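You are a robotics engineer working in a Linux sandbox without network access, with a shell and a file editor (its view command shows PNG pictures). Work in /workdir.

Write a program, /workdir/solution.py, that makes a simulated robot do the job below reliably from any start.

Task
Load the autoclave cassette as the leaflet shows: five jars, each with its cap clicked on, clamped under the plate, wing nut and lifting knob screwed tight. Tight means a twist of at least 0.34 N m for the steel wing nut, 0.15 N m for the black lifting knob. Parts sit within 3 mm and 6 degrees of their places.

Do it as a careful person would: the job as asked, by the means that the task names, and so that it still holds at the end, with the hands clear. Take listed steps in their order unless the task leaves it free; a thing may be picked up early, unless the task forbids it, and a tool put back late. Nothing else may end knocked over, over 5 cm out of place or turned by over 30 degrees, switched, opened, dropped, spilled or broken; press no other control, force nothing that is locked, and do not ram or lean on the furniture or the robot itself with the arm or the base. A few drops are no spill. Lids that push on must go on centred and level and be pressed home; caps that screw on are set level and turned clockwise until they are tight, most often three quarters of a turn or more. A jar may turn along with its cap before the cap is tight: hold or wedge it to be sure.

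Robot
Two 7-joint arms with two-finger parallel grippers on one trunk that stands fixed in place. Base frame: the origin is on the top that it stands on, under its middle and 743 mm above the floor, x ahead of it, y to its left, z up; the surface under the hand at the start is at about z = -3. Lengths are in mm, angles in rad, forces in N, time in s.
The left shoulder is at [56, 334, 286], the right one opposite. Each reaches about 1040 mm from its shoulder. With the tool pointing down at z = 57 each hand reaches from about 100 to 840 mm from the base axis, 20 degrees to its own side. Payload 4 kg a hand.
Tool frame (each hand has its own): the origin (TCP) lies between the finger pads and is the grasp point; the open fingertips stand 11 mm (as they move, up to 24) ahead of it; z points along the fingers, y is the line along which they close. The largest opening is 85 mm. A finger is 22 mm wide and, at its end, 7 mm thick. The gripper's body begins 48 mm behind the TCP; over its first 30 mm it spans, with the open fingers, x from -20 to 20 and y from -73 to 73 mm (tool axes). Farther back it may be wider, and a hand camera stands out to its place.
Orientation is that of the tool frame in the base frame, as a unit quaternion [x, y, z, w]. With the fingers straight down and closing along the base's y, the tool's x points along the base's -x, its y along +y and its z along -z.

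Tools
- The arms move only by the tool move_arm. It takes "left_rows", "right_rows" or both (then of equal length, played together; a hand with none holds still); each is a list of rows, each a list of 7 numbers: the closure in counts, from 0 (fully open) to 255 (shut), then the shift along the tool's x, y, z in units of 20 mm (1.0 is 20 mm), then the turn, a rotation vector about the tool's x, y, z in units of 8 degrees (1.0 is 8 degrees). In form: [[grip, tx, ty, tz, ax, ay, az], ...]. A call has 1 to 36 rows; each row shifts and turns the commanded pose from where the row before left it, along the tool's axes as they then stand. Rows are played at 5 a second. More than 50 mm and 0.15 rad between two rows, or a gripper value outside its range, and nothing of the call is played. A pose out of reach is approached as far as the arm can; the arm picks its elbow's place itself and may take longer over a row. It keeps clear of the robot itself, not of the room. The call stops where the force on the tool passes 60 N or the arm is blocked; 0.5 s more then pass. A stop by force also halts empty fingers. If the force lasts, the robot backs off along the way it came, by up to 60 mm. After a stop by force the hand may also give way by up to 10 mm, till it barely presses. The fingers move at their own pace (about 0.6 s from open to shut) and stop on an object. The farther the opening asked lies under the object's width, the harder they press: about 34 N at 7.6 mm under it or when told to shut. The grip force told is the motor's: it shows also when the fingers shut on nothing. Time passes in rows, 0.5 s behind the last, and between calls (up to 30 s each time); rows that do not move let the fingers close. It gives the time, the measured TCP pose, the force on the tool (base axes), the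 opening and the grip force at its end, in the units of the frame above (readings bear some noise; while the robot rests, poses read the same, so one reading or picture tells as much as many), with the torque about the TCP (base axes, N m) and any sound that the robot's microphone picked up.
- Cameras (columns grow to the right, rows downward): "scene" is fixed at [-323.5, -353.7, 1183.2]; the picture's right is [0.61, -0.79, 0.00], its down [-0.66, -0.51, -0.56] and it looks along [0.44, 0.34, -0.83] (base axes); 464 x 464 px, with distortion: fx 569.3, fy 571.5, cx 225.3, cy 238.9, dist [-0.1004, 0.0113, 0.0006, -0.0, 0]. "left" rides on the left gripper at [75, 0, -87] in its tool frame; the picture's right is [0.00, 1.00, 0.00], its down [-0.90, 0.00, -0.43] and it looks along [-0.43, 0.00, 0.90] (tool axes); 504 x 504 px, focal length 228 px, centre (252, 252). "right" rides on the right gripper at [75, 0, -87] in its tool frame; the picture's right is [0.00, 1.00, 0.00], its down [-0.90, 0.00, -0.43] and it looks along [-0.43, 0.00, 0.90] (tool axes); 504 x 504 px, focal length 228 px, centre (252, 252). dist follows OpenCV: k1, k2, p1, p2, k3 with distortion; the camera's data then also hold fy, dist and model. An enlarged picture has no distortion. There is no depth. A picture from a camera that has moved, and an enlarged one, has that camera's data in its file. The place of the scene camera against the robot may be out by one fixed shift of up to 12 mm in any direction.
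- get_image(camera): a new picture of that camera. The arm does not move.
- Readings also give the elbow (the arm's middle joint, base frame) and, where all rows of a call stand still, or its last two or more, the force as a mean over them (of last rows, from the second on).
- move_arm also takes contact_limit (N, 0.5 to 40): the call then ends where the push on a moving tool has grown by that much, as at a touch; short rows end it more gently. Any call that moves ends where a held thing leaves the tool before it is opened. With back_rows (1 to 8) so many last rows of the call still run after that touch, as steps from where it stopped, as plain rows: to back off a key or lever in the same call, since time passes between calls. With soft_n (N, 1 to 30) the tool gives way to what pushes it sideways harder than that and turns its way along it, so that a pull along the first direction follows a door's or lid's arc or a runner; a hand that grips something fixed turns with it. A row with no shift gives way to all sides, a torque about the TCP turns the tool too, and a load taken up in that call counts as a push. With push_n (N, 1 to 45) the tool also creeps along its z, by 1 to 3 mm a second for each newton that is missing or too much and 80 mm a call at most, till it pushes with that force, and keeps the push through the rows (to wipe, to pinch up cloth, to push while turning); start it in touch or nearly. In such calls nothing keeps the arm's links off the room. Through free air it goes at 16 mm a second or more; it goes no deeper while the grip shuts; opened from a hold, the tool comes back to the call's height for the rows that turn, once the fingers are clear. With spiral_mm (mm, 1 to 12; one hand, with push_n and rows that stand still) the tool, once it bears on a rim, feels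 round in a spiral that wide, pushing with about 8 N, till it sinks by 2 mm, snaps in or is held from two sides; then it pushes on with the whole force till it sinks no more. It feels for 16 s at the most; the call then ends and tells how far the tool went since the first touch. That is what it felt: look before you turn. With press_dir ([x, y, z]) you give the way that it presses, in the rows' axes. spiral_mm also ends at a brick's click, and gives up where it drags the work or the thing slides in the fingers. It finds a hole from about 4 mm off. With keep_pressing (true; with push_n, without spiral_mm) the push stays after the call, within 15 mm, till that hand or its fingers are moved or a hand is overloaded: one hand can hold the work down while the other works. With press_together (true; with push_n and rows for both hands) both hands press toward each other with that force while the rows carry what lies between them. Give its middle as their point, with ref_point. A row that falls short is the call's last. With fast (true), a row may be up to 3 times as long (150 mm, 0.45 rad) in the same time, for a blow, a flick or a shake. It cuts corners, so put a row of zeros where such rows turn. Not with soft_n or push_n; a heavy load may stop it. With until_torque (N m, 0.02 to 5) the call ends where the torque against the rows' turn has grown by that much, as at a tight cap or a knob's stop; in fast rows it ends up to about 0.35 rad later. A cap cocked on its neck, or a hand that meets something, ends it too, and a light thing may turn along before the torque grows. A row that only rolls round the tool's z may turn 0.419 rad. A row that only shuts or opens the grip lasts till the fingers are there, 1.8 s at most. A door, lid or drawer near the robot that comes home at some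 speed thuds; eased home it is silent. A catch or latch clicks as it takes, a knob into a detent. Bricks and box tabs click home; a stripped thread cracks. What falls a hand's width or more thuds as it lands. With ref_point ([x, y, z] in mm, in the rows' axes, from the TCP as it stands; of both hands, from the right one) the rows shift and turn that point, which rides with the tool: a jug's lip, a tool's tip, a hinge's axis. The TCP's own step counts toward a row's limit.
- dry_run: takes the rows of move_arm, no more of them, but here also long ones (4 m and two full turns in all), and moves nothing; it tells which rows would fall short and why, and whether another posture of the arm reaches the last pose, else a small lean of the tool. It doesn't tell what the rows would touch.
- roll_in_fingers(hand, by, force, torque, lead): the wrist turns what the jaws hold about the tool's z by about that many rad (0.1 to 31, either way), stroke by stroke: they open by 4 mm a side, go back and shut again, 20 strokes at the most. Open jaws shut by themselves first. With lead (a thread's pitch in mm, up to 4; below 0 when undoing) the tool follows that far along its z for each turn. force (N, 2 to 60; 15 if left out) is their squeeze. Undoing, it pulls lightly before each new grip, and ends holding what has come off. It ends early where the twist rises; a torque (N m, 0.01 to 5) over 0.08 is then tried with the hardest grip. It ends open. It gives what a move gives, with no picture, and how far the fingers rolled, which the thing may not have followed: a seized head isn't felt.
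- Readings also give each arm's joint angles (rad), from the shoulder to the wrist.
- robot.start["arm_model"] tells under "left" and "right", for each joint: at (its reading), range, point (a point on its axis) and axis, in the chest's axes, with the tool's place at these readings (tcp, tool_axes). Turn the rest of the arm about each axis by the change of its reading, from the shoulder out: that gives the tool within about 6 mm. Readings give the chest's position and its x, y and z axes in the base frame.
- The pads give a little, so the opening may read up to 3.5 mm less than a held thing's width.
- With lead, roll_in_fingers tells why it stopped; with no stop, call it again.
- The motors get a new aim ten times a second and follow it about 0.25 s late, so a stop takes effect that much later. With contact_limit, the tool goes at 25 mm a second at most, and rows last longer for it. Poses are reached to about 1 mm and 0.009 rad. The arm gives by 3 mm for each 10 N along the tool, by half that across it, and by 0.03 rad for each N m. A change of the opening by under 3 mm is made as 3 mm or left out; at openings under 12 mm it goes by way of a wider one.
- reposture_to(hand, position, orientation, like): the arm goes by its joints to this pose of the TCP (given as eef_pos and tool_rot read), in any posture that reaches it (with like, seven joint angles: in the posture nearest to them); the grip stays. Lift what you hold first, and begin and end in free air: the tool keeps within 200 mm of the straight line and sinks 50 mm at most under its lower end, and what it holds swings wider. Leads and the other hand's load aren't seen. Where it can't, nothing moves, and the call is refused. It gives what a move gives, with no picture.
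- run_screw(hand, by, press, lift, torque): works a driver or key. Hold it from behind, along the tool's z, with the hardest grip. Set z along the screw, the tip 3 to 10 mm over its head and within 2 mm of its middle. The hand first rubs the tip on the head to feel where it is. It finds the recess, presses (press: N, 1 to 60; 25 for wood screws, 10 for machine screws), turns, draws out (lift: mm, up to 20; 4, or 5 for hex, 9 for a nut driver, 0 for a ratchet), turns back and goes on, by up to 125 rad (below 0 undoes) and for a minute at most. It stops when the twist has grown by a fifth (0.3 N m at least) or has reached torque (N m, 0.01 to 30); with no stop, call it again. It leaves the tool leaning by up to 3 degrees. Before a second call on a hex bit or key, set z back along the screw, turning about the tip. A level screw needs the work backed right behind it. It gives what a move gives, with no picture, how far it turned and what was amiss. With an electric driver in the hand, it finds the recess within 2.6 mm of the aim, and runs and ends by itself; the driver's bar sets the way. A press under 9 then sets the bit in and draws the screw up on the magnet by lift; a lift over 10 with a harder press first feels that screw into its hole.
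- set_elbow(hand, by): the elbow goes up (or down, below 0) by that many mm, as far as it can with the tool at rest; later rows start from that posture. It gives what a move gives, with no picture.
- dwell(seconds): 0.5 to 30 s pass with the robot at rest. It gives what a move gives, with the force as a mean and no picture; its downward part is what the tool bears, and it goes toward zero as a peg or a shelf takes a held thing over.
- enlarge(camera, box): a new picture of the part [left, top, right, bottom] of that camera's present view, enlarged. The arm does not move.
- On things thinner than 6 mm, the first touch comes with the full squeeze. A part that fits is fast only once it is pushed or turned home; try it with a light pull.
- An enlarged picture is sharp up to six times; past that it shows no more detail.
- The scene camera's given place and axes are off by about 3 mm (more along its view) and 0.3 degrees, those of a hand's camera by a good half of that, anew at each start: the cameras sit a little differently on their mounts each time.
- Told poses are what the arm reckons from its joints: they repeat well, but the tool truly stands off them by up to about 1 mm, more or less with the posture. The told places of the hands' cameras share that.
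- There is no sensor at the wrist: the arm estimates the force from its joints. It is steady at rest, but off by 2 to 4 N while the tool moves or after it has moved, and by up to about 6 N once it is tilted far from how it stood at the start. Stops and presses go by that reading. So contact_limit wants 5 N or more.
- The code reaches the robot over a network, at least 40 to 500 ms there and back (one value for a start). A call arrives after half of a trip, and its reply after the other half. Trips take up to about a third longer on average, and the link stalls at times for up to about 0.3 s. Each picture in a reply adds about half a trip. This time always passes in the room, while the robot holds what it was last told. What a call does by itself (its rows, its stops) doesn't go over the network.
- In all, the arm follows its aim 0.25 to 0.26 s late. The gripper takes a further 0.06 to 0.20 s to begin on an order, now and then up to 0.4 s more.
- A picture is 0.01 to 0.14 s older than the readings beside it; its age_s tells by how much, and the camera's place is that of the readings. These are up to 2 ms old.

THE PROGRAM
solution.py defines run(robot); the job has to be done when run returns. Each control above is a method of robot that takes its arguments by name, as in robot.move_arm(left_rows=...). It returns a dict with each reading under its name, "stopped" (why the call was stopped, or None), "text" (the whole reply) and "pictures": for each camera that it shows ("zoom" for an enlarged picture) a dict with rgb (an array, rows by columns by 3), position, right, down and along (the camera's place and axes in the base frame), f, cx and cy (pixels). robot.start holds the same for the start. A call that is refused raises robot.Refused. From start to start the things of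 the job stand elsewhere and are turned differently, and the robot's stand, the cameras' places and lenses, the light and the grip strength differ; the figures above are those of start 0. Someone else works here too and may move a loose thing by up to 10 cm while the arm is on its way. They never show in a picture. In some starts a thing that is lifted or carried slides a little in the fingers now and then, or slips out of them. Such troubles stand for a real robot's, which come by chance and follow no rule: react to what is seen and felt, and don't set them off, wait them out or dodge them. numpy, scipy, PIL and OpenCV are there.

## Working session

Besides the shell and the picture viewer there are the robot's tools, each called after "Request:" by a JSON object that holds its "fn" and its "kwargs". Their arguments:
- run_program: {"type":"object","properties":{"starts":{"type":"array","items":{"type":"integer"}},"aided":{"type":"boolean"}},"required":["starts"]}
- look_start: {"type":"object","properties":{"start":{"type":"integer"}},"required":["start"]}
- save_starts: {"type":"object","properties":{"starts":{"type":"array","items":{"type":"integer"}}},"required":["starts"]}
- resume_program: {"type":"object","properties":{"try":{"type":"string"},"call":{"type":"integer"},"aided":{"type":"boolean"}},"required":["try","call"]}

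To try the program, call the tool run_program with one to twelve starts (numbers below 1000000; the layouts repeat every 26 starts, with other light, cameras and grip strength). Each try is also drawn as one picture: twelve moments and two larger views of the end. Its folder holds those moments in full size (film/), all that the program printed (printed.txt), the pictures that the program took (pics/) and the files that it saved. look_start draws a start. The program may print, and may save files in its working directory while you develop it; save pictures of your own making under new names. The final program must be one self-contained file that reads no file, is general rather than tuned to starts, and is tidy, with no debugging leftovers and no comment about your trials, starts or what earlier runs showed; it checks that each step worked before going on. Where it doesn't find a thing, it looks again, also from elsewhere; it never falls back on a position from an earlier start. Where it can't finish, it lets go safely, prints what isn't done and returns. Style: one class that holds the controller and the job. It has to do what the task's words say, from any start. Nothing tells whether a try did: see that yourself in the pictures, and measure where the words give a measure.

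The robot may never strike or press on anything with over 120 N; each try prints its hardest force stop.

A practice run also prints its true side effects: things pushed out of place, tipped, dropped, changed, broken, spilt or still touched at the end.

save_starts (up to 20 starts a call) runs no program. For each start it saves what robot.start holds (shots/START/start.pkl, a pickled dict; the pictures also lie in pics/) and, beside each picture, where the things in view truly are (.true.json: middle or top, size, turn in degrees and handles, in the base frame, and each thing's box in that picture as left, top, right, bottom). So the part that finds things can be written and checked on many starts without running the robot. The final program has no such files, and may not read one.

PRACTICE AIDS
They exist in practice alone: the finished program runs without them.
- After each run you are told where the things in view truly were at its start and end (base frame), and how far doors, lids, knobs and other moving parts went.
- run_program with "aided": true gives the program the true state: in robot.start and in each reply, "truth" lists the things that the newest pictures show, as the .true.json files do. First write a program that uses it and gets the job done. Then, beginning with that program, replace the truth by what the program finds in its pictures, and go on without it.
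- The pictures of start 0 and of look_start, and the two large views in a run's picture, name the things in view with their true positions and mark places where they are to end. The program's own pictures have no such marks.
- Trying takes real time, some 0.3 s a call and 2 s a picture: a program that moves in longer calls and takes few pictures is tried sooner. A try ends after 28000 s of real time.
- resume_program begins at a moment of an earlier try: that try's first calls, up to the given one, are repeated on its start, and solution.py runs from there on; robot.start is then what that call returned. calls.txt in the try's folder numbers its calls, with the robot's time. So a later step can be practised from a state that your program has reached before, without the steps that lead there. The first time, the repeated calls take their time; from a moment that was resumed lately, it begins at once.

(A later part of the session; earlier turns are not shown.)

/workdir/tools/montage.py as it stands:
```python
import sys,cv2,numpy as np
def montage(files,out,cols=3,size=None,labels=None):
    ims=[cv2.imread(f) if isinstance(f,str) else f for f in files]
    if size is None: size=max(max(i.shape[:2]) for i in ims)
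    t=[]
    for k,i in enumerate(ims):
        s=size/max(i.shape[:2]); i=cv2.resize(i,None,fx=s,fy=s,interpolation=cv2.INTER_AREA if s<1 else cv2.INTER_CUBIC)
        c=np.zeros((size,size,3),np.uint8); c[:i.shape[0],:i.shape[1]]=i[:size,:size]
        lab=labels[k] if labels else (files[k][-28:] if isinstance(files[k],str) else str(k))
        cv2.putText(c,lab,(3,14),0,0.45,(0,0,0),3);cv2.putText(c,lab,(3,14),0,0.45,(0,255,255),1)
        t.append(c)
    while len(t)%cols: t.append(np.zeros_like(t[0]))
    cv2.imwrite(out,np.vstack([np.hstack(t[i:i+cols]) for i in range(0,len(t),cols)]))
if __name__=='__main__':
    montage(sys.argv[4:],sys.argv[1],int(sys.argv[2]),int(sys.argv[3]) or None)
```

```bash
cd /workdir; ls -R runs/004_start2; cut -c1-600 runs/004_start2/printed.txt | head -70; cat runs/004_start2/calls.txt | cut -c1-200
```

```text
runs/004_start2:
calls.txt
film
film.png
pics
printed.txt
solution.py

runs/004_start2/film:
00_0s.png
01_0s.png
02_0s.png
03_5s.png
04_5s.png
05_5s.png
06_5s.png
07_5s.png
08_5s.png
09_6s.png
10_6s.png
11_6s.png

runs/004_start2/pics:
000_left.json
000_left.png
000_right.json
000_right.png
000_scene.json
000_scene.png
002_left.json
002_left.png
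003_zoom.json
003_zoom.png
004_zoom.json
004_zoom.png
005_zoom.json
005_zoom.png
006_zoom.json
006_zoom.png
007_zoom.json
007_zoom.png
010_left.json
010_left.png
011_zoom.json
011_zoom.png
['Refused', 'start']
t: 2.1
left_eef_pos: [440.1, 329.7, 290.1]
left_tool_rot: [-0.082, 0.921, 0.032, 0.38]
left_wrist_force: [-0.3, -1.7, -2.3]
left_ft_torque: [0.26, -0.05, 0.29]
left_gripper_width: 85.1
left_finger_force: 0.1
left_joint angles: [-0.693, -0.257, -0.693, 2.393, -0.031, 0.178, 2.943]
left_elbow: [-30.0, 263.9, 692.0]
right_eef_pos: [443.1, -123.0, 266.0]
right_tool_rot: [-0.001, 1.0, 0.001, 0.001]
right_wrist_force: [0.0, 0.1, 0.0]
right_ft_torque: [-0.02, 0.0, 0.0]
right_gripper_width: 85.1
right_finger_force: 0.0
right_joint angles: [0.068, 0.405, -0.613, 1.566, 0.241, 1.246, 2.424]
right_elbow: [223.0, -325.0, 674.1]
left joints allow a turn about the tool's z of: [1.222, -6.283]
chest position: [0.0, -0.0, 285.8]
chest axes: [[1.0, 0.0001, 0.0], [-0.0001, 1.0, 0.0], [0.0, 0.0, 1.0]]
{'stopped': None, 'text': <class 'str'>, 't': 2.1, 'left_eef_pos': [440.1, 329.7, 290.1], 'left_tool_rot': [-0.082, 0.921, 0.032, 0.38], 'left_wrist_force': [-0.3, -1.7, -2.3], 'left_ft_torque': [0.26, -0.05, 0.29], 'left_gripper_width': 85.1, 'left_finger_force': 0.1, 'left_joint angles': [-0.693, -0.257, -0.693, 2.393, -0.031, 0.178, 2.943], 'left_elbow': [-30.0, 263.9, 692.0], 'right_eef_pos': [443.1, -123.0, 266.0], 'right_tool_rot': [-0.001, 1.0, 0.001, 0.001], 'right_wrist_force': [0.0, 0.1, 0.0], 'right_ft_torque': [-0.02, 0.0, 0.0], 'right_gripper_width': 85.1, 'right_finger_force': 0.
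1.1558809280395508 taken
1.68 times; it has an f, cx and cy of its own {'position': array([327. , 308.5, 299.5]), 'right': array([-1.737e-01,  9.848e-01, -2.000e-04]), 'down': array([0.3339, 0.0591, 0.9408]), 'along': array([ 0.9265,  0.1634, -0.3391]), 'f': 382.9, 'cx': 255.4, 'cy': 423.4, 'age_s': 0.027, 'rgb': (504, 504, 3)}
2.65 times; it has an f, cx and cy of its own {'position': array([327. , 308.4, 299.5]), 'right': array([-1.736e-01,  9.849e-01, -2.000e-04]), 'down': array([0.3344, 0.0592, 0.9406]), 'along': array([ 0.9263,  0.1633, -0.3397]), 'f': 604.5, 'cx': 509.3, 'cy': 615.4, 'age_s': 0.016, 'rgb': (504, 504, 3)}
2.65 times; it has an f, cx and cy of its own {'position': array([327.2, 308.2, 299.5]), 'right': array([-0.1736,  0.9849, -0.    ]), 'down': array([0.3348, 0.059 , 0.9404]), 'along': array([ 0.9261,  0.1632, -0.34  ]), 'f': 604.5, 'cx': 5.3, 'cy': 615.4, 'age_s': 0.018, 'rgb': (504, 504, 3)}
2.65 times; it has an f, cx and cy of its own {'position': array([327.2, 308.2, 299.5]), 'right': array([-1.736e-01,  9.849e-01,  1.000e-04]), 'down': array([0.3348, 0.059 , 0.9404]), 'along': array([ 0.9261,  0.1632, -0.34  ]), 'f': 604.5, 'cx': 509.3, 'cy': 270.6, 'age_s': 0.03, 'rgb': (504, 504, 3)}
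2.65 times; it has an f, cx and cy of its own {'position': array([327.2, 308.2, 299.5]), 'right': array([-1.736e-01,  9.849e-01,  1.000e-04]), 'down': array([0.3348, 0.059 , 0.9404]), 'along': array([ 0.9262,  0.1632, -0.3399]), 'f': 604.5, 'cx': 5.3, 'cy': 270.6, 'age_s': 0.019, 'rgb': (504, 504, 3)}
t: 5.5
left_eef_pos: [439.6, 329.8, 290.3]
left_tool_rot: [-0.078, 0.89, 0.042, 0.447]
left_wrist_force: [-0.1, -2.4, -3.4]
left_ft_torque: [0.39, -0.27, 0.42]
left_gripper_width: 85.1
left_finger_force: 0.1
left_joint angles: [-0.812, -0.298, -0.822, 2.531, -0.028, -0.094, 2.904]
left_elbow: [-33.0, 242.1, 687.0]
left hand out of reach, approached as far as the arm can: row 2 (row 2: joint 4 at its end (1 is at the shoulder); short by 0.0 mm and 0.07 rad)
right_eef_pos: [443.2, -123.0, 266.2]
right_tool_rot: [-0.001, 1.0, 0.001, 0.001]
right_wrist_force: [0.1, 0.0, 0.0]
right_ft_torque: [-0.01, 0.01, -0.01]
right_gripper_width: 85.1
right_finger_force: 0.0
right_joint angles: [0.068, 0.405, -0.613, 1.566, 0.241, 1.246, 2.423]
right_elbow: [223.0, -325.0, 674.1]
left joints allow a turn about the tool's z of: [1.571, -6.283]
chest position: [0.0, -0.0, 285.8]
chest axes: [[1.0, 0.0, 0.0], [0.0, 1.0, 0.0], [0.0, 0.0, 1.0]]
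{'stopped': None, 'text': <class 'str'>, 't': 5.5, 'left_eef_pos': [439.6, 329.8, 290.3], 'left_tool_rot': [-0.078, 0.89, 0.042, 0.447], 'left_wrist_force': [-0.1, -2.4, -3.4], 'left_ft_torque': [0.39, -0.27, 0.42], 'left_gripper_width': 85.1, 'left_finger_force': 0.1, 'left_joint angles': [-0.812, -0.298, -0.822, 2.531, -0.028, -0.094, 2.904], 'left_elbow': [-33.0, 242.1, 687.0], 'left hand out of reach, approached as far as the arm can': 'row 2 (row 2: joint 4 at its end (1 is at the shoulder); short by 0.0 mm and 0.07 rad)', 'right_eef_pos': [443.2, -123.0, 266.2], 'right_tool_rot': [-0.001
1 2.1 s move_arm
2 2.3 s get_image
3 2.7 s enlarge
4 3.1 s enlarge
5 3.4 s enlarge
6 3.8 s enlarge
7 4.2 s enlarge
8 5.5 s move_arm
9 5.8 s get_image
10 6.1 s enlarge
```

```bash
cd /workdir; python3 tools/montage.py out/m1.png 3 0 runs/004_start2/pics/{002_left,003_zoom,010_left,004_zoom,005_zoom,011_zoom,006_zoom,007_zoom}.png
```

```text
(no output)
```

View /workdir/out/m1.png

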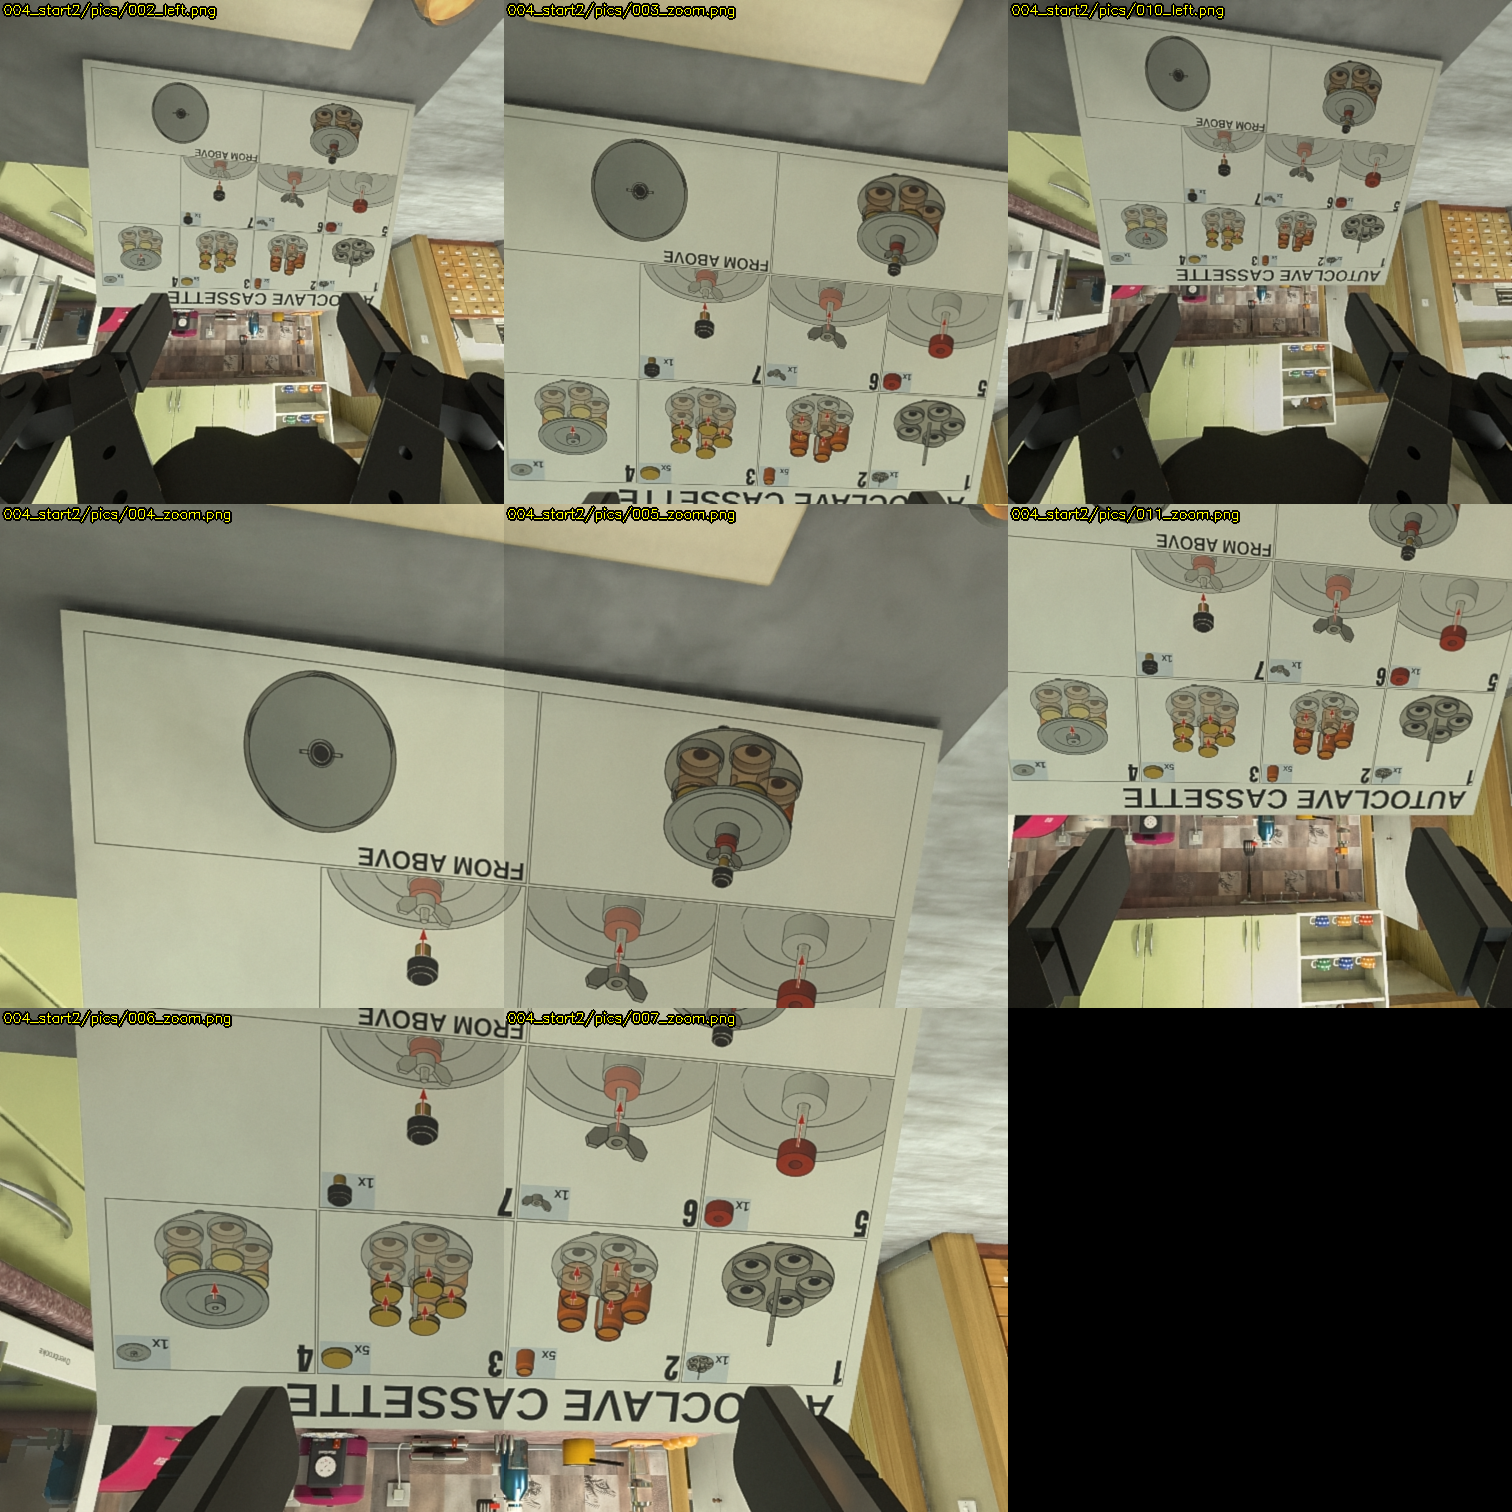

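View /workdir/runs/004_start2/film.png

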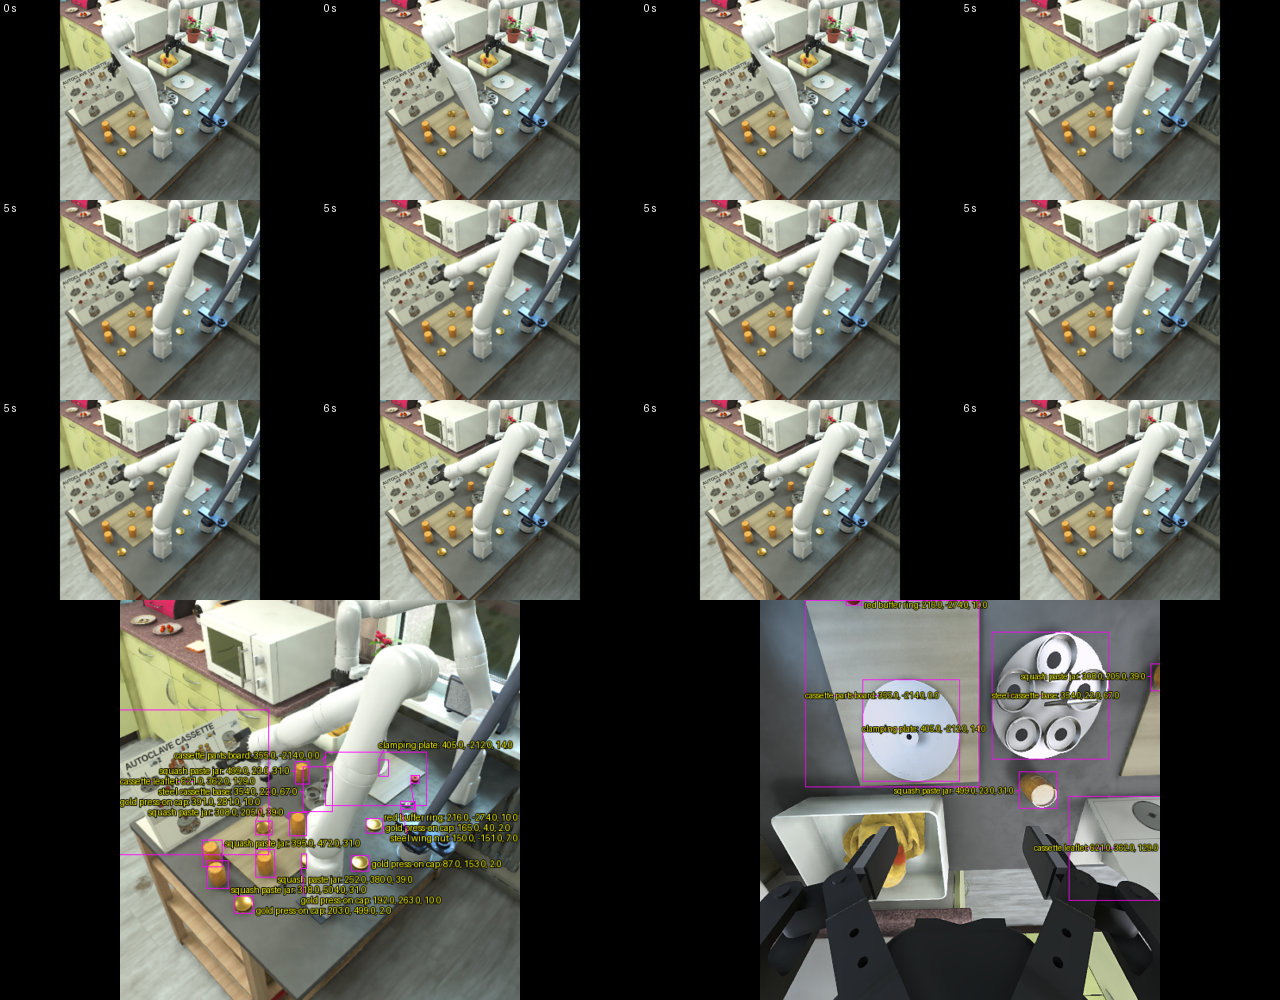

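```bash
cd /workdir; cat > tools/devlib.py <<'E'
import numpy as np, cv2
from scipy.spatial.transform import Rotation as Rot
D=Rot.from_quat([0,1,0,0])
def down(yaw=0,pitch=0): # yaw deg about z; pitch>0 leans the fingers toward the camera side
    return Rot.from_euler('z',yaw,degrees=True)*Rot.from_euler('y',pitch,degrees=True)*D
class Dev:
    def __init__(s,robot):
        s.robot=robot; s.r=robot.start; s.grip={'left':0,'right':0}; s.truth={}
        s.note(robot.start)
    def note(s,r):
        if 'left_eef_pos' in r: s.r=r
        if 'truth' in r: s.last_truth=r['truth']
        return r
    def pose(s,h): return np.array(s.r[h+'_eef_pos'],float), Rot.from_quat(s.r[h+'_tool_rot'])
    def rows(s,h,p,R,step=40,grip=None,p0R0=None):
        p0,R0=p0R0 or s.pose(h); p=np.array(p,float)
        rv=(R0.inv()*R).as_rotvec()
        n=int(max(1,np.ceil(np.linalg.norm(p-p0)/step),np.ceil(np.linalg.norm(rv)/0.14)))
        rows=[]
        for i in range(n):
            Ri=R0*Rot.from_rotvec(rv*i/n)
            d=Ri.inv().apply((p-p0)/n)
            rows.append([float(x) for x in [s.grip[h],*(d/20),*(np.degrees(rv/n)/8)]])
        return rows
    def go(s,h,p,R=None,step=40,grip=None,**kw):
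        if grip is not None: s.grip[h]=grip
        if R is None: R=s.pose(h)[1]
        rows=s.rows(h,p,R,step)
        for i in range(0,len(rows),36):
            r=s.note(s.robot.move_arm(**{h+'_rows':rows[i:i+36]},**kw))
            s.show(h,r,'go %s'%np.round(p,1))
            if r['stopped']: break
        return r
    def setgrip(s,h,g):
        s.grip[h]=g
        r=s.note(s.robot.move_arm(**{h+'_rows':[[g,0,0,0,0,0,0]]})); s.show(h,r,'grip %d'%g); return r
    def show(s,h,r,what=''):
        std=('stopped','text','t','truth','pictures','chest position','chest axes')
        ex={k:v for k,v in r.items() if k not in std and not k.startswith(('left_','right_')) and 'joints allow' not in k}
        print('t=%.1f'%r.get('t',0),h,what,'->',r.get(h+'_eef_pos'),'F',r.get(h+'_wrist_force'),'T',r.get(h+'_ft_torque'),'w',r.get(h+'_gripper_width'),r.get(h+'_finger_force'),'q',r.get(h+'_joint angles'),r['stopped'] or '',ex or '')
    def img(s,h): return s.note(s.robot.get_image(camera=h))['pictures'][h]
    def zoom(s,h,box): return s.note(s.robot.enlarge(camera=h,box=[float(b) for b in box]))['pictures']['zoom']
    def cam(s,h):
        p,R=s.pose(h)
        return dict(position=p+R.apply([75,0,-87]),right=R.apply([0,1,0]),down=R.apply([-.9026,0,-.4305]),along=R.apply([-.4305,0,.9026]),f=227.9,cx=252,cy=252)
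    def zoom_at(s,h,P,mm):
        c=s.cam(h); d=np.array(P)-c['position']; z=d@c['along']
        u=c['cx']+c['f']*(d@c['right'])/z; v=c['cy']+c['f']*(d@c['down'])/z
        w=max(42,c['f']*mm/z)
        u=np.clip(u,w,504-w); v=np.clip(v,w,504-w)
        return s.zoom(h,[round(u-w),round(v-w),round(u+w),round(v+w)])
    def things(s,name): return [t for t in s.last_truth if name in t['name']]
E
cat > solution.py <<'E'
import sys; sys.path.insert(0,'/workdir/tools')
from devlib import *
def run(robot):
    d=Dev(robot)
    def look(h,P,mm,yaw=0,pitch=0,dist=190):
        # camera looks at P, 12 deg above the picture's middle
        R=down(yaw,pitch)
        dirv=R.apply([-np.sin(np.radians(18)),0,np.cos(np.radians(18))])
        p=np.array(P)-dirv*dist-R.apply([75,0,-87])
        p0,_=d.pose(h)
        d.go(h,[p0[0],p0[1],max(p0[2],200)])
        d.go(h,[p[0],p[1],max(p[2],200)],R)
        d.go(h,p,R)
        d.zoom_at(h,P,mm)
    # start 0
    look('right',[114,-122,7],40,yaw=120,pitch=-20,dist=200)
    look('right',[114,-122,7],40,yaw=120,pitch=18,dist=200)
    look('right',[88,-255,3],30,yaw=120,pitch=-10,dist=200)
    look('right',[195,-226,19],30,yaw=90,pitch=-10,dist=200)
    look('right',[195,-226,19],30,yaw=10,pitch=-10,dist=200)
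    look('right',[364,-253,15],100,yaw=0,pitch=-20,dist=230)
    look('right',[364,-253,15],30,yaw=0,pitch=-35,dist=230)
    look('right',[328,1,60],110,yaw=60,pitch=-35,dist=300)
    d.zoom_at('right',[328,1,130],20)
    look('right',[328,1,30],110,yaw=60,pitch=18,dist=300)
    look('right',[479,-19,35],50,yaw=60,pitch=-40,dist=230)
    d.go('right',[400,-200,300],down(0))
    look('left',[274,343,10],40,yaw=-30,pitch=-30,dist=220)
    look('left',[324,165,10],40,yaw=-30,pitch=-20,dist=220)
    look('left',[285,460,35],50,yaw=30,pitch=-40,dist=220)
    look('left',[285,460,35],50,yaw=30,pitch=18,dist=220)
E
```

```text
(no output)
```

Request:
{"fn": "run_program", "kwargs": {"starts": [0]}}

```text
start 0: the program ran to its end; ended at 57 s after 58 calls; force stops 0; side effects: none; picture: runs/005_start0/film.png
truly, at the start (base frame, mm): steel cassette base middle [328.0, 1.0, 68.0], turned -103.0 degrees; squash paste jar middle [491.0, 459.0, 32.0], turned 120.0 degrees; squash paste jar middle [479.0, -19.0, 32.0], turned 65.0 degrees; squash paste jar middle [526.0, 245.0, 40.0], turned -175.0 degrees; squash paste jar middle [285.0, 460.0, 32.0], turned -23.0 degrees; squash paste jar middle [477.0, 104.0, 32.0], turned 160.0 degrees; clamping plate middle [364.0, -253.0, 15.0], turned -100.0 degrees; red buffer ring middle [88.0, -255.0, 3.0], turned -115.0 degrees; gold press-on cap middle [274.0, 343.0, 10.0], turned -33.0 degrees; gold press-on cap middle [456.0, 337.0, 10.0], turned 81.0 degrees; gold press-on cap middle [397.0, 490.0, 2.0], turned -122.0 degrees; gold press-on cap middle [149.0, 226.0, 2.0], turned 45.0 degrees; gold press-on cap middle [324.0, 165.0, 10.0], turned -129.0 degrees; steel wing nut middle [114.0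, -122.0, 7.0], turned 82.0 degrees; black lifting knob middle [195.0, -226.0, 19.0], turned 97.0 degrees; paste jar board middle [403.0, 278.0, 1.0], turned -100.0 degrees
truly, at the end (base frame, mm): steel cassette base middle [328.0, 1.0, 68.0], turned -103.0 degrees; squash paste jar middle [491.0, 459.0, 32.0], turned 120.0 degrees; squash paste jar middle [479.0, -19.0, 32.0], turned 65.0 degrees; squash paste jar middle [526.0, 245.0, 40.0], turned -175.0 degrees; squash paste jar middle [285.0, 460.0, 32.0], turned -23.0 degrees; squash paste jar middle [477.0, 104.0, 32.0], turned 160.0 degrees; clamping plate middle [364.0, -253.0, 15.0], turned -100.0 degrees; red buffer ring middle [88.0, -255.0, 3.0], turned -115.0 degrees; gold press-on cap middle [274.0, 343.0, 10.0], turned -33.0 degrees; gold press-on cap middle [456.0, 337.0, 10.0], turned 81.0 degrees; gold press-on cap middle [397.0, 490.0, 2.0], turned -122.0 degrees; gold press-on cap middle [149.0, 226.0, 2.0], turned 45.0 degrees; gold press-on cap middle [324.0, 165.0, 10.0], turned -129.0 degrees; steel wing nut middle [114.0, -122.0, 7.0], turned 82.0 degrees; black lifting knob middle [195.0, -226.0, 19.0], turned 97.0 degrees; paste jar board middle [403.0, 278.0, 1.0], turned -100.0 degrees
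ulder); short by 34.0 mm and 0.105 rad)'}
t=48.2 left go [226.3 370.5 119.4] -> [256.5, 362.2, 210.8] F [-2.6, 1.5, 0.6] T [-0.18, -0.43, -0.01] w 85.2 0.0 q [-2.147, 0.853, -2.276, 2.529, 0.653, 0.855, 3.067]  {'left hand out of reach, approached as far as the arm can': 'row 1 (row 1: joint 4, 7 at its end (1 is at the shoulder); short by 32.0 mm and 0.035 rad)'}
t=49.0 left go [256.5 362.2 210.8] -> [256.5, 362.2, 210.8] F [-2.7, 1.6, 0.6] T [-0.18, -0.45, -0.03] w 85.2 0.0 q [-2.147, 0.853, -2.276, 2.529, 0.653, 0.855, 3.067]  
t=49.8 left go [293.5 182.6 200. ] -> [260.0, 351.1, 212.7] F [-3.0, 2.5, 0.0] T [-0.31, -0.48, -0.2] w 85.2 0.2 q [-2.138, 0.794, -2.286, 2.527, 0.616, 0.82, 3.063]  {'left hand out of reach, approached as far as the arm can': 'row 1 (row 1: joint 4, 7 at its end (1 is at the shoulder); short by 25.0 mm and 0.017 rad)'}
t=50.5 left go [293.5 182.6 127.3] -> [261.0, 348.2, 211.5] F [-2.8, 1.9, 1.1] T [-0.36, -0.42, 0.04] w 85.2 0.1 q [-2.131, 0.784, -2.283, 2.532, 0.618, 0.806, 3.053]  {'left hand out of reach, approached as far as the arm can': 'row 1 (row 1: joint 4, 7 at its end (1 is at the shoulder); short by 36.0 mm and 0.017 rad)'}
t=51.4 left go [261.  348.2 211.5] -> [261.1, 348.2, 211.7] F [-2.9, 1.9, 0.9] T [-0.34, -0.44, 0.06] w 85.2 0.1 q [-2.131, 0.785, -2.283, 2.532, 0.618, 0.806, 3.053]  
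t=52.1 left go [221.6 423.4 200. ] -> [261.6, 350.7, 212.8] F [-2.5, 1.4, 1.0] T [-0.15, -0.37, -0.06] w 85.2 0.0 q [-2.136, 0.789, -2.285, 2.529, 0.62, 0.812, 3.051]  {'left hand out of reach, approached as far as the arm can': 'row 1 (row 1: joint 4, 7 at its end (1 is at the shoulder); short by 9.0 mm and 0.105 rad)'}
t=52.9 left go [221.6 423.4 133.1] -> [261.4, 350.7, 212.6] F [-2.8, 1.7, 1.4] T [-0.19, -0.49, -0.1] w 85.2 0.1 q [-2.155, 0.775, -2.286, 2.531, 0.606, 0.799, 3.063]  {'left hand out of reach, approached as far as the arm can': 'row 1 (row 1: joint 4, 7 at its end (1 is at the shoulder); short by 14.0 mm and 0.122 rad)'}
t=53.7 left go [261.4 350.7 212.6] -> [260.8, 351.2, 212.5] F [-2.8, 2.3, 1.3] T [-0.2, -0.47, 0.01] w 85.2 0.0 q [-2.157, 0.78, -2.286, 2.531, 0.606, 0.803, 3.065]  
t=56.1 left go [323.5 482.2 200. ] -> [323.8, 482.0, 200.8] F [0.5, 1.0, 3.7] T [-0.21, -0.21, 0.02] w 85.2 0.0 q [-1.306, 0.71, -1.269, 1.819, 0.531, 1.431, 2.468]  
t=57.0 left go [323.5 482.2 149.1] -> [323.5, 482.6, 148.6] F [-1.3, 1.1, 2.6] T [-0.2, -0.35, 0.0] w 85.2 0.2 q [-1.26, 0.787, -1.192, 1.894, 0.609, 1.311, 2.416]
```

```bash
cd /workdir; cut -c1-330 runs/005_start0/printed.txt | grep -v "^t=.*  $" | head -30;  python3 tools/montage.py out/m1.png 4 0 runs/005_start0/pics/*zoom.png
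```

```text
t=9.1 right go [ 125.4 -141.8  108.5] -> [125.5, -141.5, 175.8] F [-1.3, 0.6, -0.4] T [0.1, -0.06, -0.31] w 85.2 0.0 q [-0.264, 1.086, -2.217, 2.531, 0.901, 1.162, 2.806]  {'right hand out of reach, approached as far as the arm can': 'row 1 (row 1: joint 4 at its end (1 is at the shoulder); short by 7.0 mm and 0.0 rad)'}
t=15.6 right go [  90.5 -259.3  200. ] -> [89.8, -211.8, 200.3] F [-0.4, 1.5, -0.3] T [-0.17, 0.1, -0.01] w 85.2 0.0 q [-0.087, 0.827, -2.379, 2.489, 0.567, 1.321, 2.62]  {'right hand out of reach, approached as far as the arm can': "row 4 (row 4: the arm would meet the robot's body; short by 13.0 mm and 0.035 rad)"}
t=16.3 right go [  90.5 -259.3  106.9] -> [89.9, -211.7, 200.3] F [-0.5, 1.8, -0.1] T [-0.19, 0.09, -0.01] w 85.2 0.0 q [-0.087, 0.827, -2.379, 2.489, 0.567, 1.321, 2.621]  {'right hand out of reach, approached as far as the arm can': "row 1 (row 1: the arm would meet the robot's body; short by 35.0 mm and 0.052 rad)"}
t=19.6 right go [ 195.  -230.9  122.9] -> [195.4, -230.8, 169.8] F [-1.2, 0.7, 0.3] T [-0.05, -0.16, -0.24] w 85.2 0.0 q [-0.63, 1.065, -2.271, 2.532, 0.817, 1.346, 2.646]  {'right hand out of reach, approached as far as the arm can': 'row 1 (row 1: joint 4 at its end (1 is at the shoulder); short by 9.0 mm and 0.0 rad)'}
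t=22.0 right go [ 190.1 -226.9  200. ] -> [193.7, -229.8, 200.2] F [-0.1, 0.2, 0.3] T [0.24, 0.09, -0.06] w 85.2 0.1 q [-0.827, 0.831, -2.34, 2.492, 0.712, 1.23, 2.278]  {'right hand out of reach, approached as far as the arm can': "row 5 (row 5: the arm would meet the robot's body; short by 1.0 mm and 0.14 rad)"}
t=22.8 right go [ 190.1 -226.9  122.9] -> [193.7, -229.7, 200.3] F [-0.1, 0.2, 0.3] T [0.26, 0.1, -0.06] w 85.2 0.0 q [-0.827, 0.833, -2.342, 2.492, 0.712, 1.23, 2.279]  {'right hand out of reach, approached as far as the arm can': "row 1 (row 1: the arm would meet the robot's body; short by 11.0 mm and 0.122 rad)"}
t=27.2 right go [ 322.6 -253.   140.1] -> [322.9, -252.1, 149.4] F [-1.3, 0.5, 1.1] T [0.01, -0.1, -0.33] w 85.2 0.0 q [-0.81, 0.339, -1.513, 2.525, 1.122, 0.613, 1.531]  {'right hand out of reach, approached as far as the arm can': 'row 2 (row 2: joint 4 at its end (1 is at the shoulder); short by 10.0 mm and 0.0 rad)'}
t=29.3 right go [ 291.7 -253.   200. ] -> [310.2, -252.6, 199.8] F [0.5, 0.5, 0.7] T [0.13, -0.05, -0.33] w 85.2 0.1 q [-1.302, 0.375, -2.154, 2.527, 1.012, 0.775, 1.566]  {'right hand out of reach, approached as far as the arm can': 'row 2 (row 2: joint 4 at its end (1 is at the shoulder); short by 15.0 mm and 0.14 rad)'}
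t=30.9 right go [ 291.7 -253.   125.2] -> [309.8, -251.9, 199.8] F [0.2, -0.3, 0.6] T [0.07, 0.06, -0.41] w 85.2 0.0 q [-1.018, 0.517, -2.091, 2.527, 1.094, 0.993, 1.363]  {'right hand out of reach, approached as far as the arm can': 'row 1 (row 1: joint 4 at its end (1 is at the shoulder); short by 38.0 mm and 0.087 rad)'}
t=32.7 right go [ 263.9 -110.1  212.3] -> [307.6, -242.9, 201.6] F [-0.3, -1.0, 2.2] T [0.43, 0.19, -0.16] w 85.2 0.0 q [-0.958, 0.569, -2.115, 2.532, 1.112, 1.044, 1.353]  {'right hand out of reach, approached as far as the arm can': 'row 1 (row 1: joint 4 at its end (1 is at the shoulder); short by 9.0 mm and 0.07 rad)'}
t=33.4 right go [ 263.9 -110.1  212.3] -> [306.1, -233.9, 203.5] F [1.9, -0.7, 0.3] T [0.28, 0.35, -0.12] w 85.2 0.2 q [-0.939, 0.585, -2.126, 2.527, 1.112, 1.047, 1.395]  {'right hand out of reach, approached as far as the arm can': 'row 1 (row 1: joint 4 at its end (1 is at the shoulder); short by 9.0 mm and 0.07 rad)'}
t=47.0 left go [226.3 370.5 200. ] -> [256.2, 361.8, 212.6] F [-2.4, 1.2, 0.5] T [-0.18, -0.45, 0.04] w 85.2 0.0 q [-2.005, 0.949, -2.339, 2.529, 0.749, 0.977, 2.845]  {'left hand out of reach, approached as far as the arm can': 'row 7 (row 7: joint 4 at its end (1 is at the shoulder); short by 34.0 mm and 0.105 rad)'}
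t=48.2 left go [226.3 370.5 119.4] -> [256.5, 362.2, 210.8] F [-2.6, 1.5, 0.6] T [-0.18, -0.43, -0.01] w 85.2 0.0 q [-2.147, 0.853, -2.276, 2.529, 0.653, 0.855, 3.067]  {'left hand out of reach, approached as far as the arm can': 'row 1 (row 1: joint 4, 7 at its end (1 is at the shoulder); short by 32.0 mm and 0.035 rad)'}
t=49.8 left go [293.5 182.6 200. ] -> [260.0, 351.1, 212.7] F [-3.0, 2.5, 0.0] T [-0.31, -0.48, -0.2] w 85.2 0.2 q [-2.138, 0.794, -2.286, 2.527, 0.616, 0.82, 3.063]  {'left hand out of reach, approached as far as the arm can': 'row 1 (row 1: joint 4, 7 at its end (1 is at the shoulder); short by 25.0 mm and 0.017 rad)'}
t=50.5 left go [293.5 182.6 127.3] -> [261.0, 348.2, 211.5] F [-2.8, 1.9, 1.1] T [-0.36, -0.42, 0.04] w 85.2 0.1 q [-2.131, 0.784, -2.283, 2.532, 0.618, 0.806, 3.053]  {'left hand out of reach, approached as far as the arm can': 'row 1 (row 1: joint 4, 7 at its end (1 is at the shoulder); short by 36.0 mm and 0.017 rad)'}
t=52.1 left go [221.6 423.4 200. ] -> [261.6, 350.7, 212.8] F [-2.5, 1.4, 1.0] T [-0.15, -0.37, -0.06] w 85.2 0.0 q [-2.136, 0.789, -2.285, 2.529, 0.62, 0.812, 3.051]  {'left hand out of reach, approached as far as the arm can': 'row 1 (row 1: joint 4, 7 at its end (1 is at the shoulder); short by 9.0 mm and 0.105 rad)'}
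t=52.9 left go [221.6 423.4 133.1] -> [261.4, 350.7, 212.6] F [-2.8, 1.7, 1.4] T [-0.19, -0.49, -0.1] w 85.2 0.1 q [-2.155, 0.775, -2.286, 2.531, 0.606, 0.799, 3.063]  {'left hand out of reach, approached as far as the arm can': 'row 1 (row 1: joint 4, 7 at its end (1 is at the shoulder); short by 14.0 mm and 0.122 rad)'}
```

View /workdir/out/m1.png

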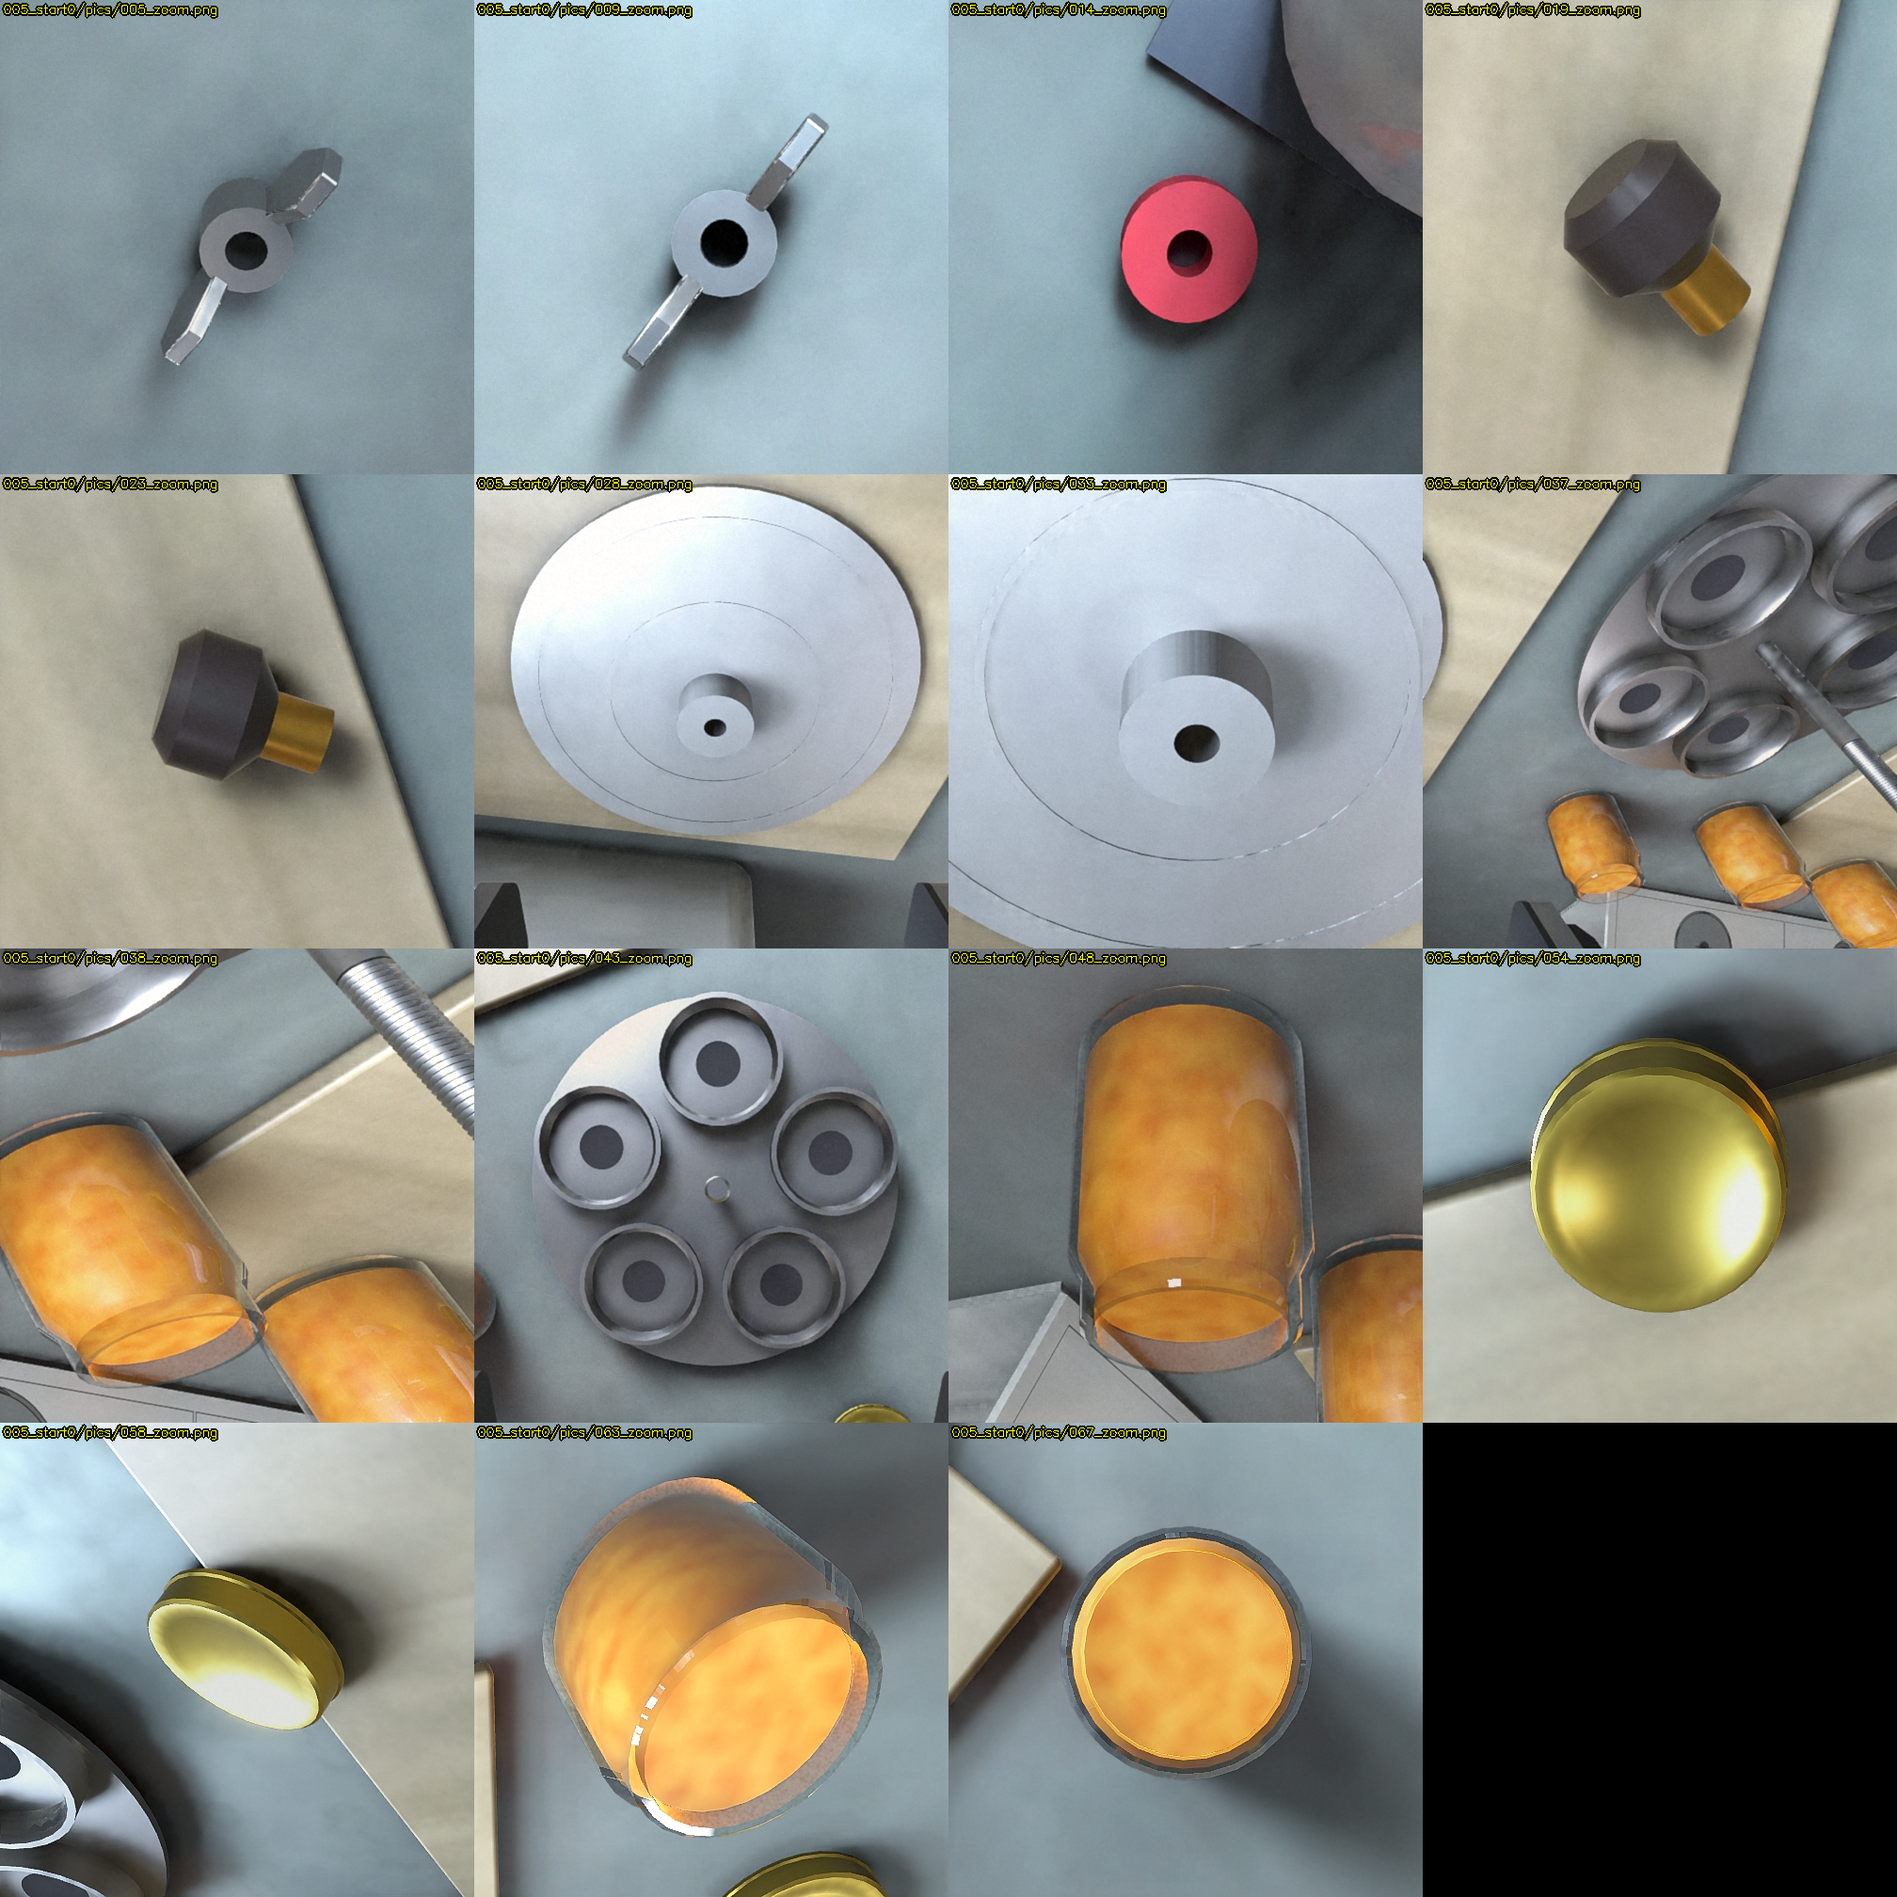

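Request:
{"fn": "save_starts", "kwargs": {"starts": [26,27,28,31,34,36,43,53,79,1001]}}

```text
shots/26: start.pkl, pics/000_scene.true.json, pics/000_right.true.json, pics/000_left.true.json
shots/27: start.pkl, pics/000_scene.true.json, pics/000_right.true.json, pics/000_left.true.json
shots/28: start.pkl, pics/000_scene.true.json, pics/000_right.true.json, pics/000_left.true.json
shots/31: start.pkl, pics/000_scene.true.json, pics/000_right.true.json, pics/000_left.true.json
shots/34: start.pkl, pics/000_scene.true.json, pics/000_right.true.json, pics/000_left.true.json
shots/36: start.pkl, pics/000_scene.true.json, pics/000_right.true.json, pics/000_left.true.json
shots/43: start.pkl, pics/000_scene.true.json, pics/000_right.true.json, pics/000_left.true.json
shots/53: start.pkl, pics/000_scene.true.json, pics/000_right.true.json, pics/000_left.true.json
shots/79: start.pkl, pics/000_scene.true.json, pics/000_right.true.json, pics/000_left.true.json
shots/1001: start.pkl, pics/000_scene.true.json, pics/000_right.true.json, pics/000_left.true.json
```

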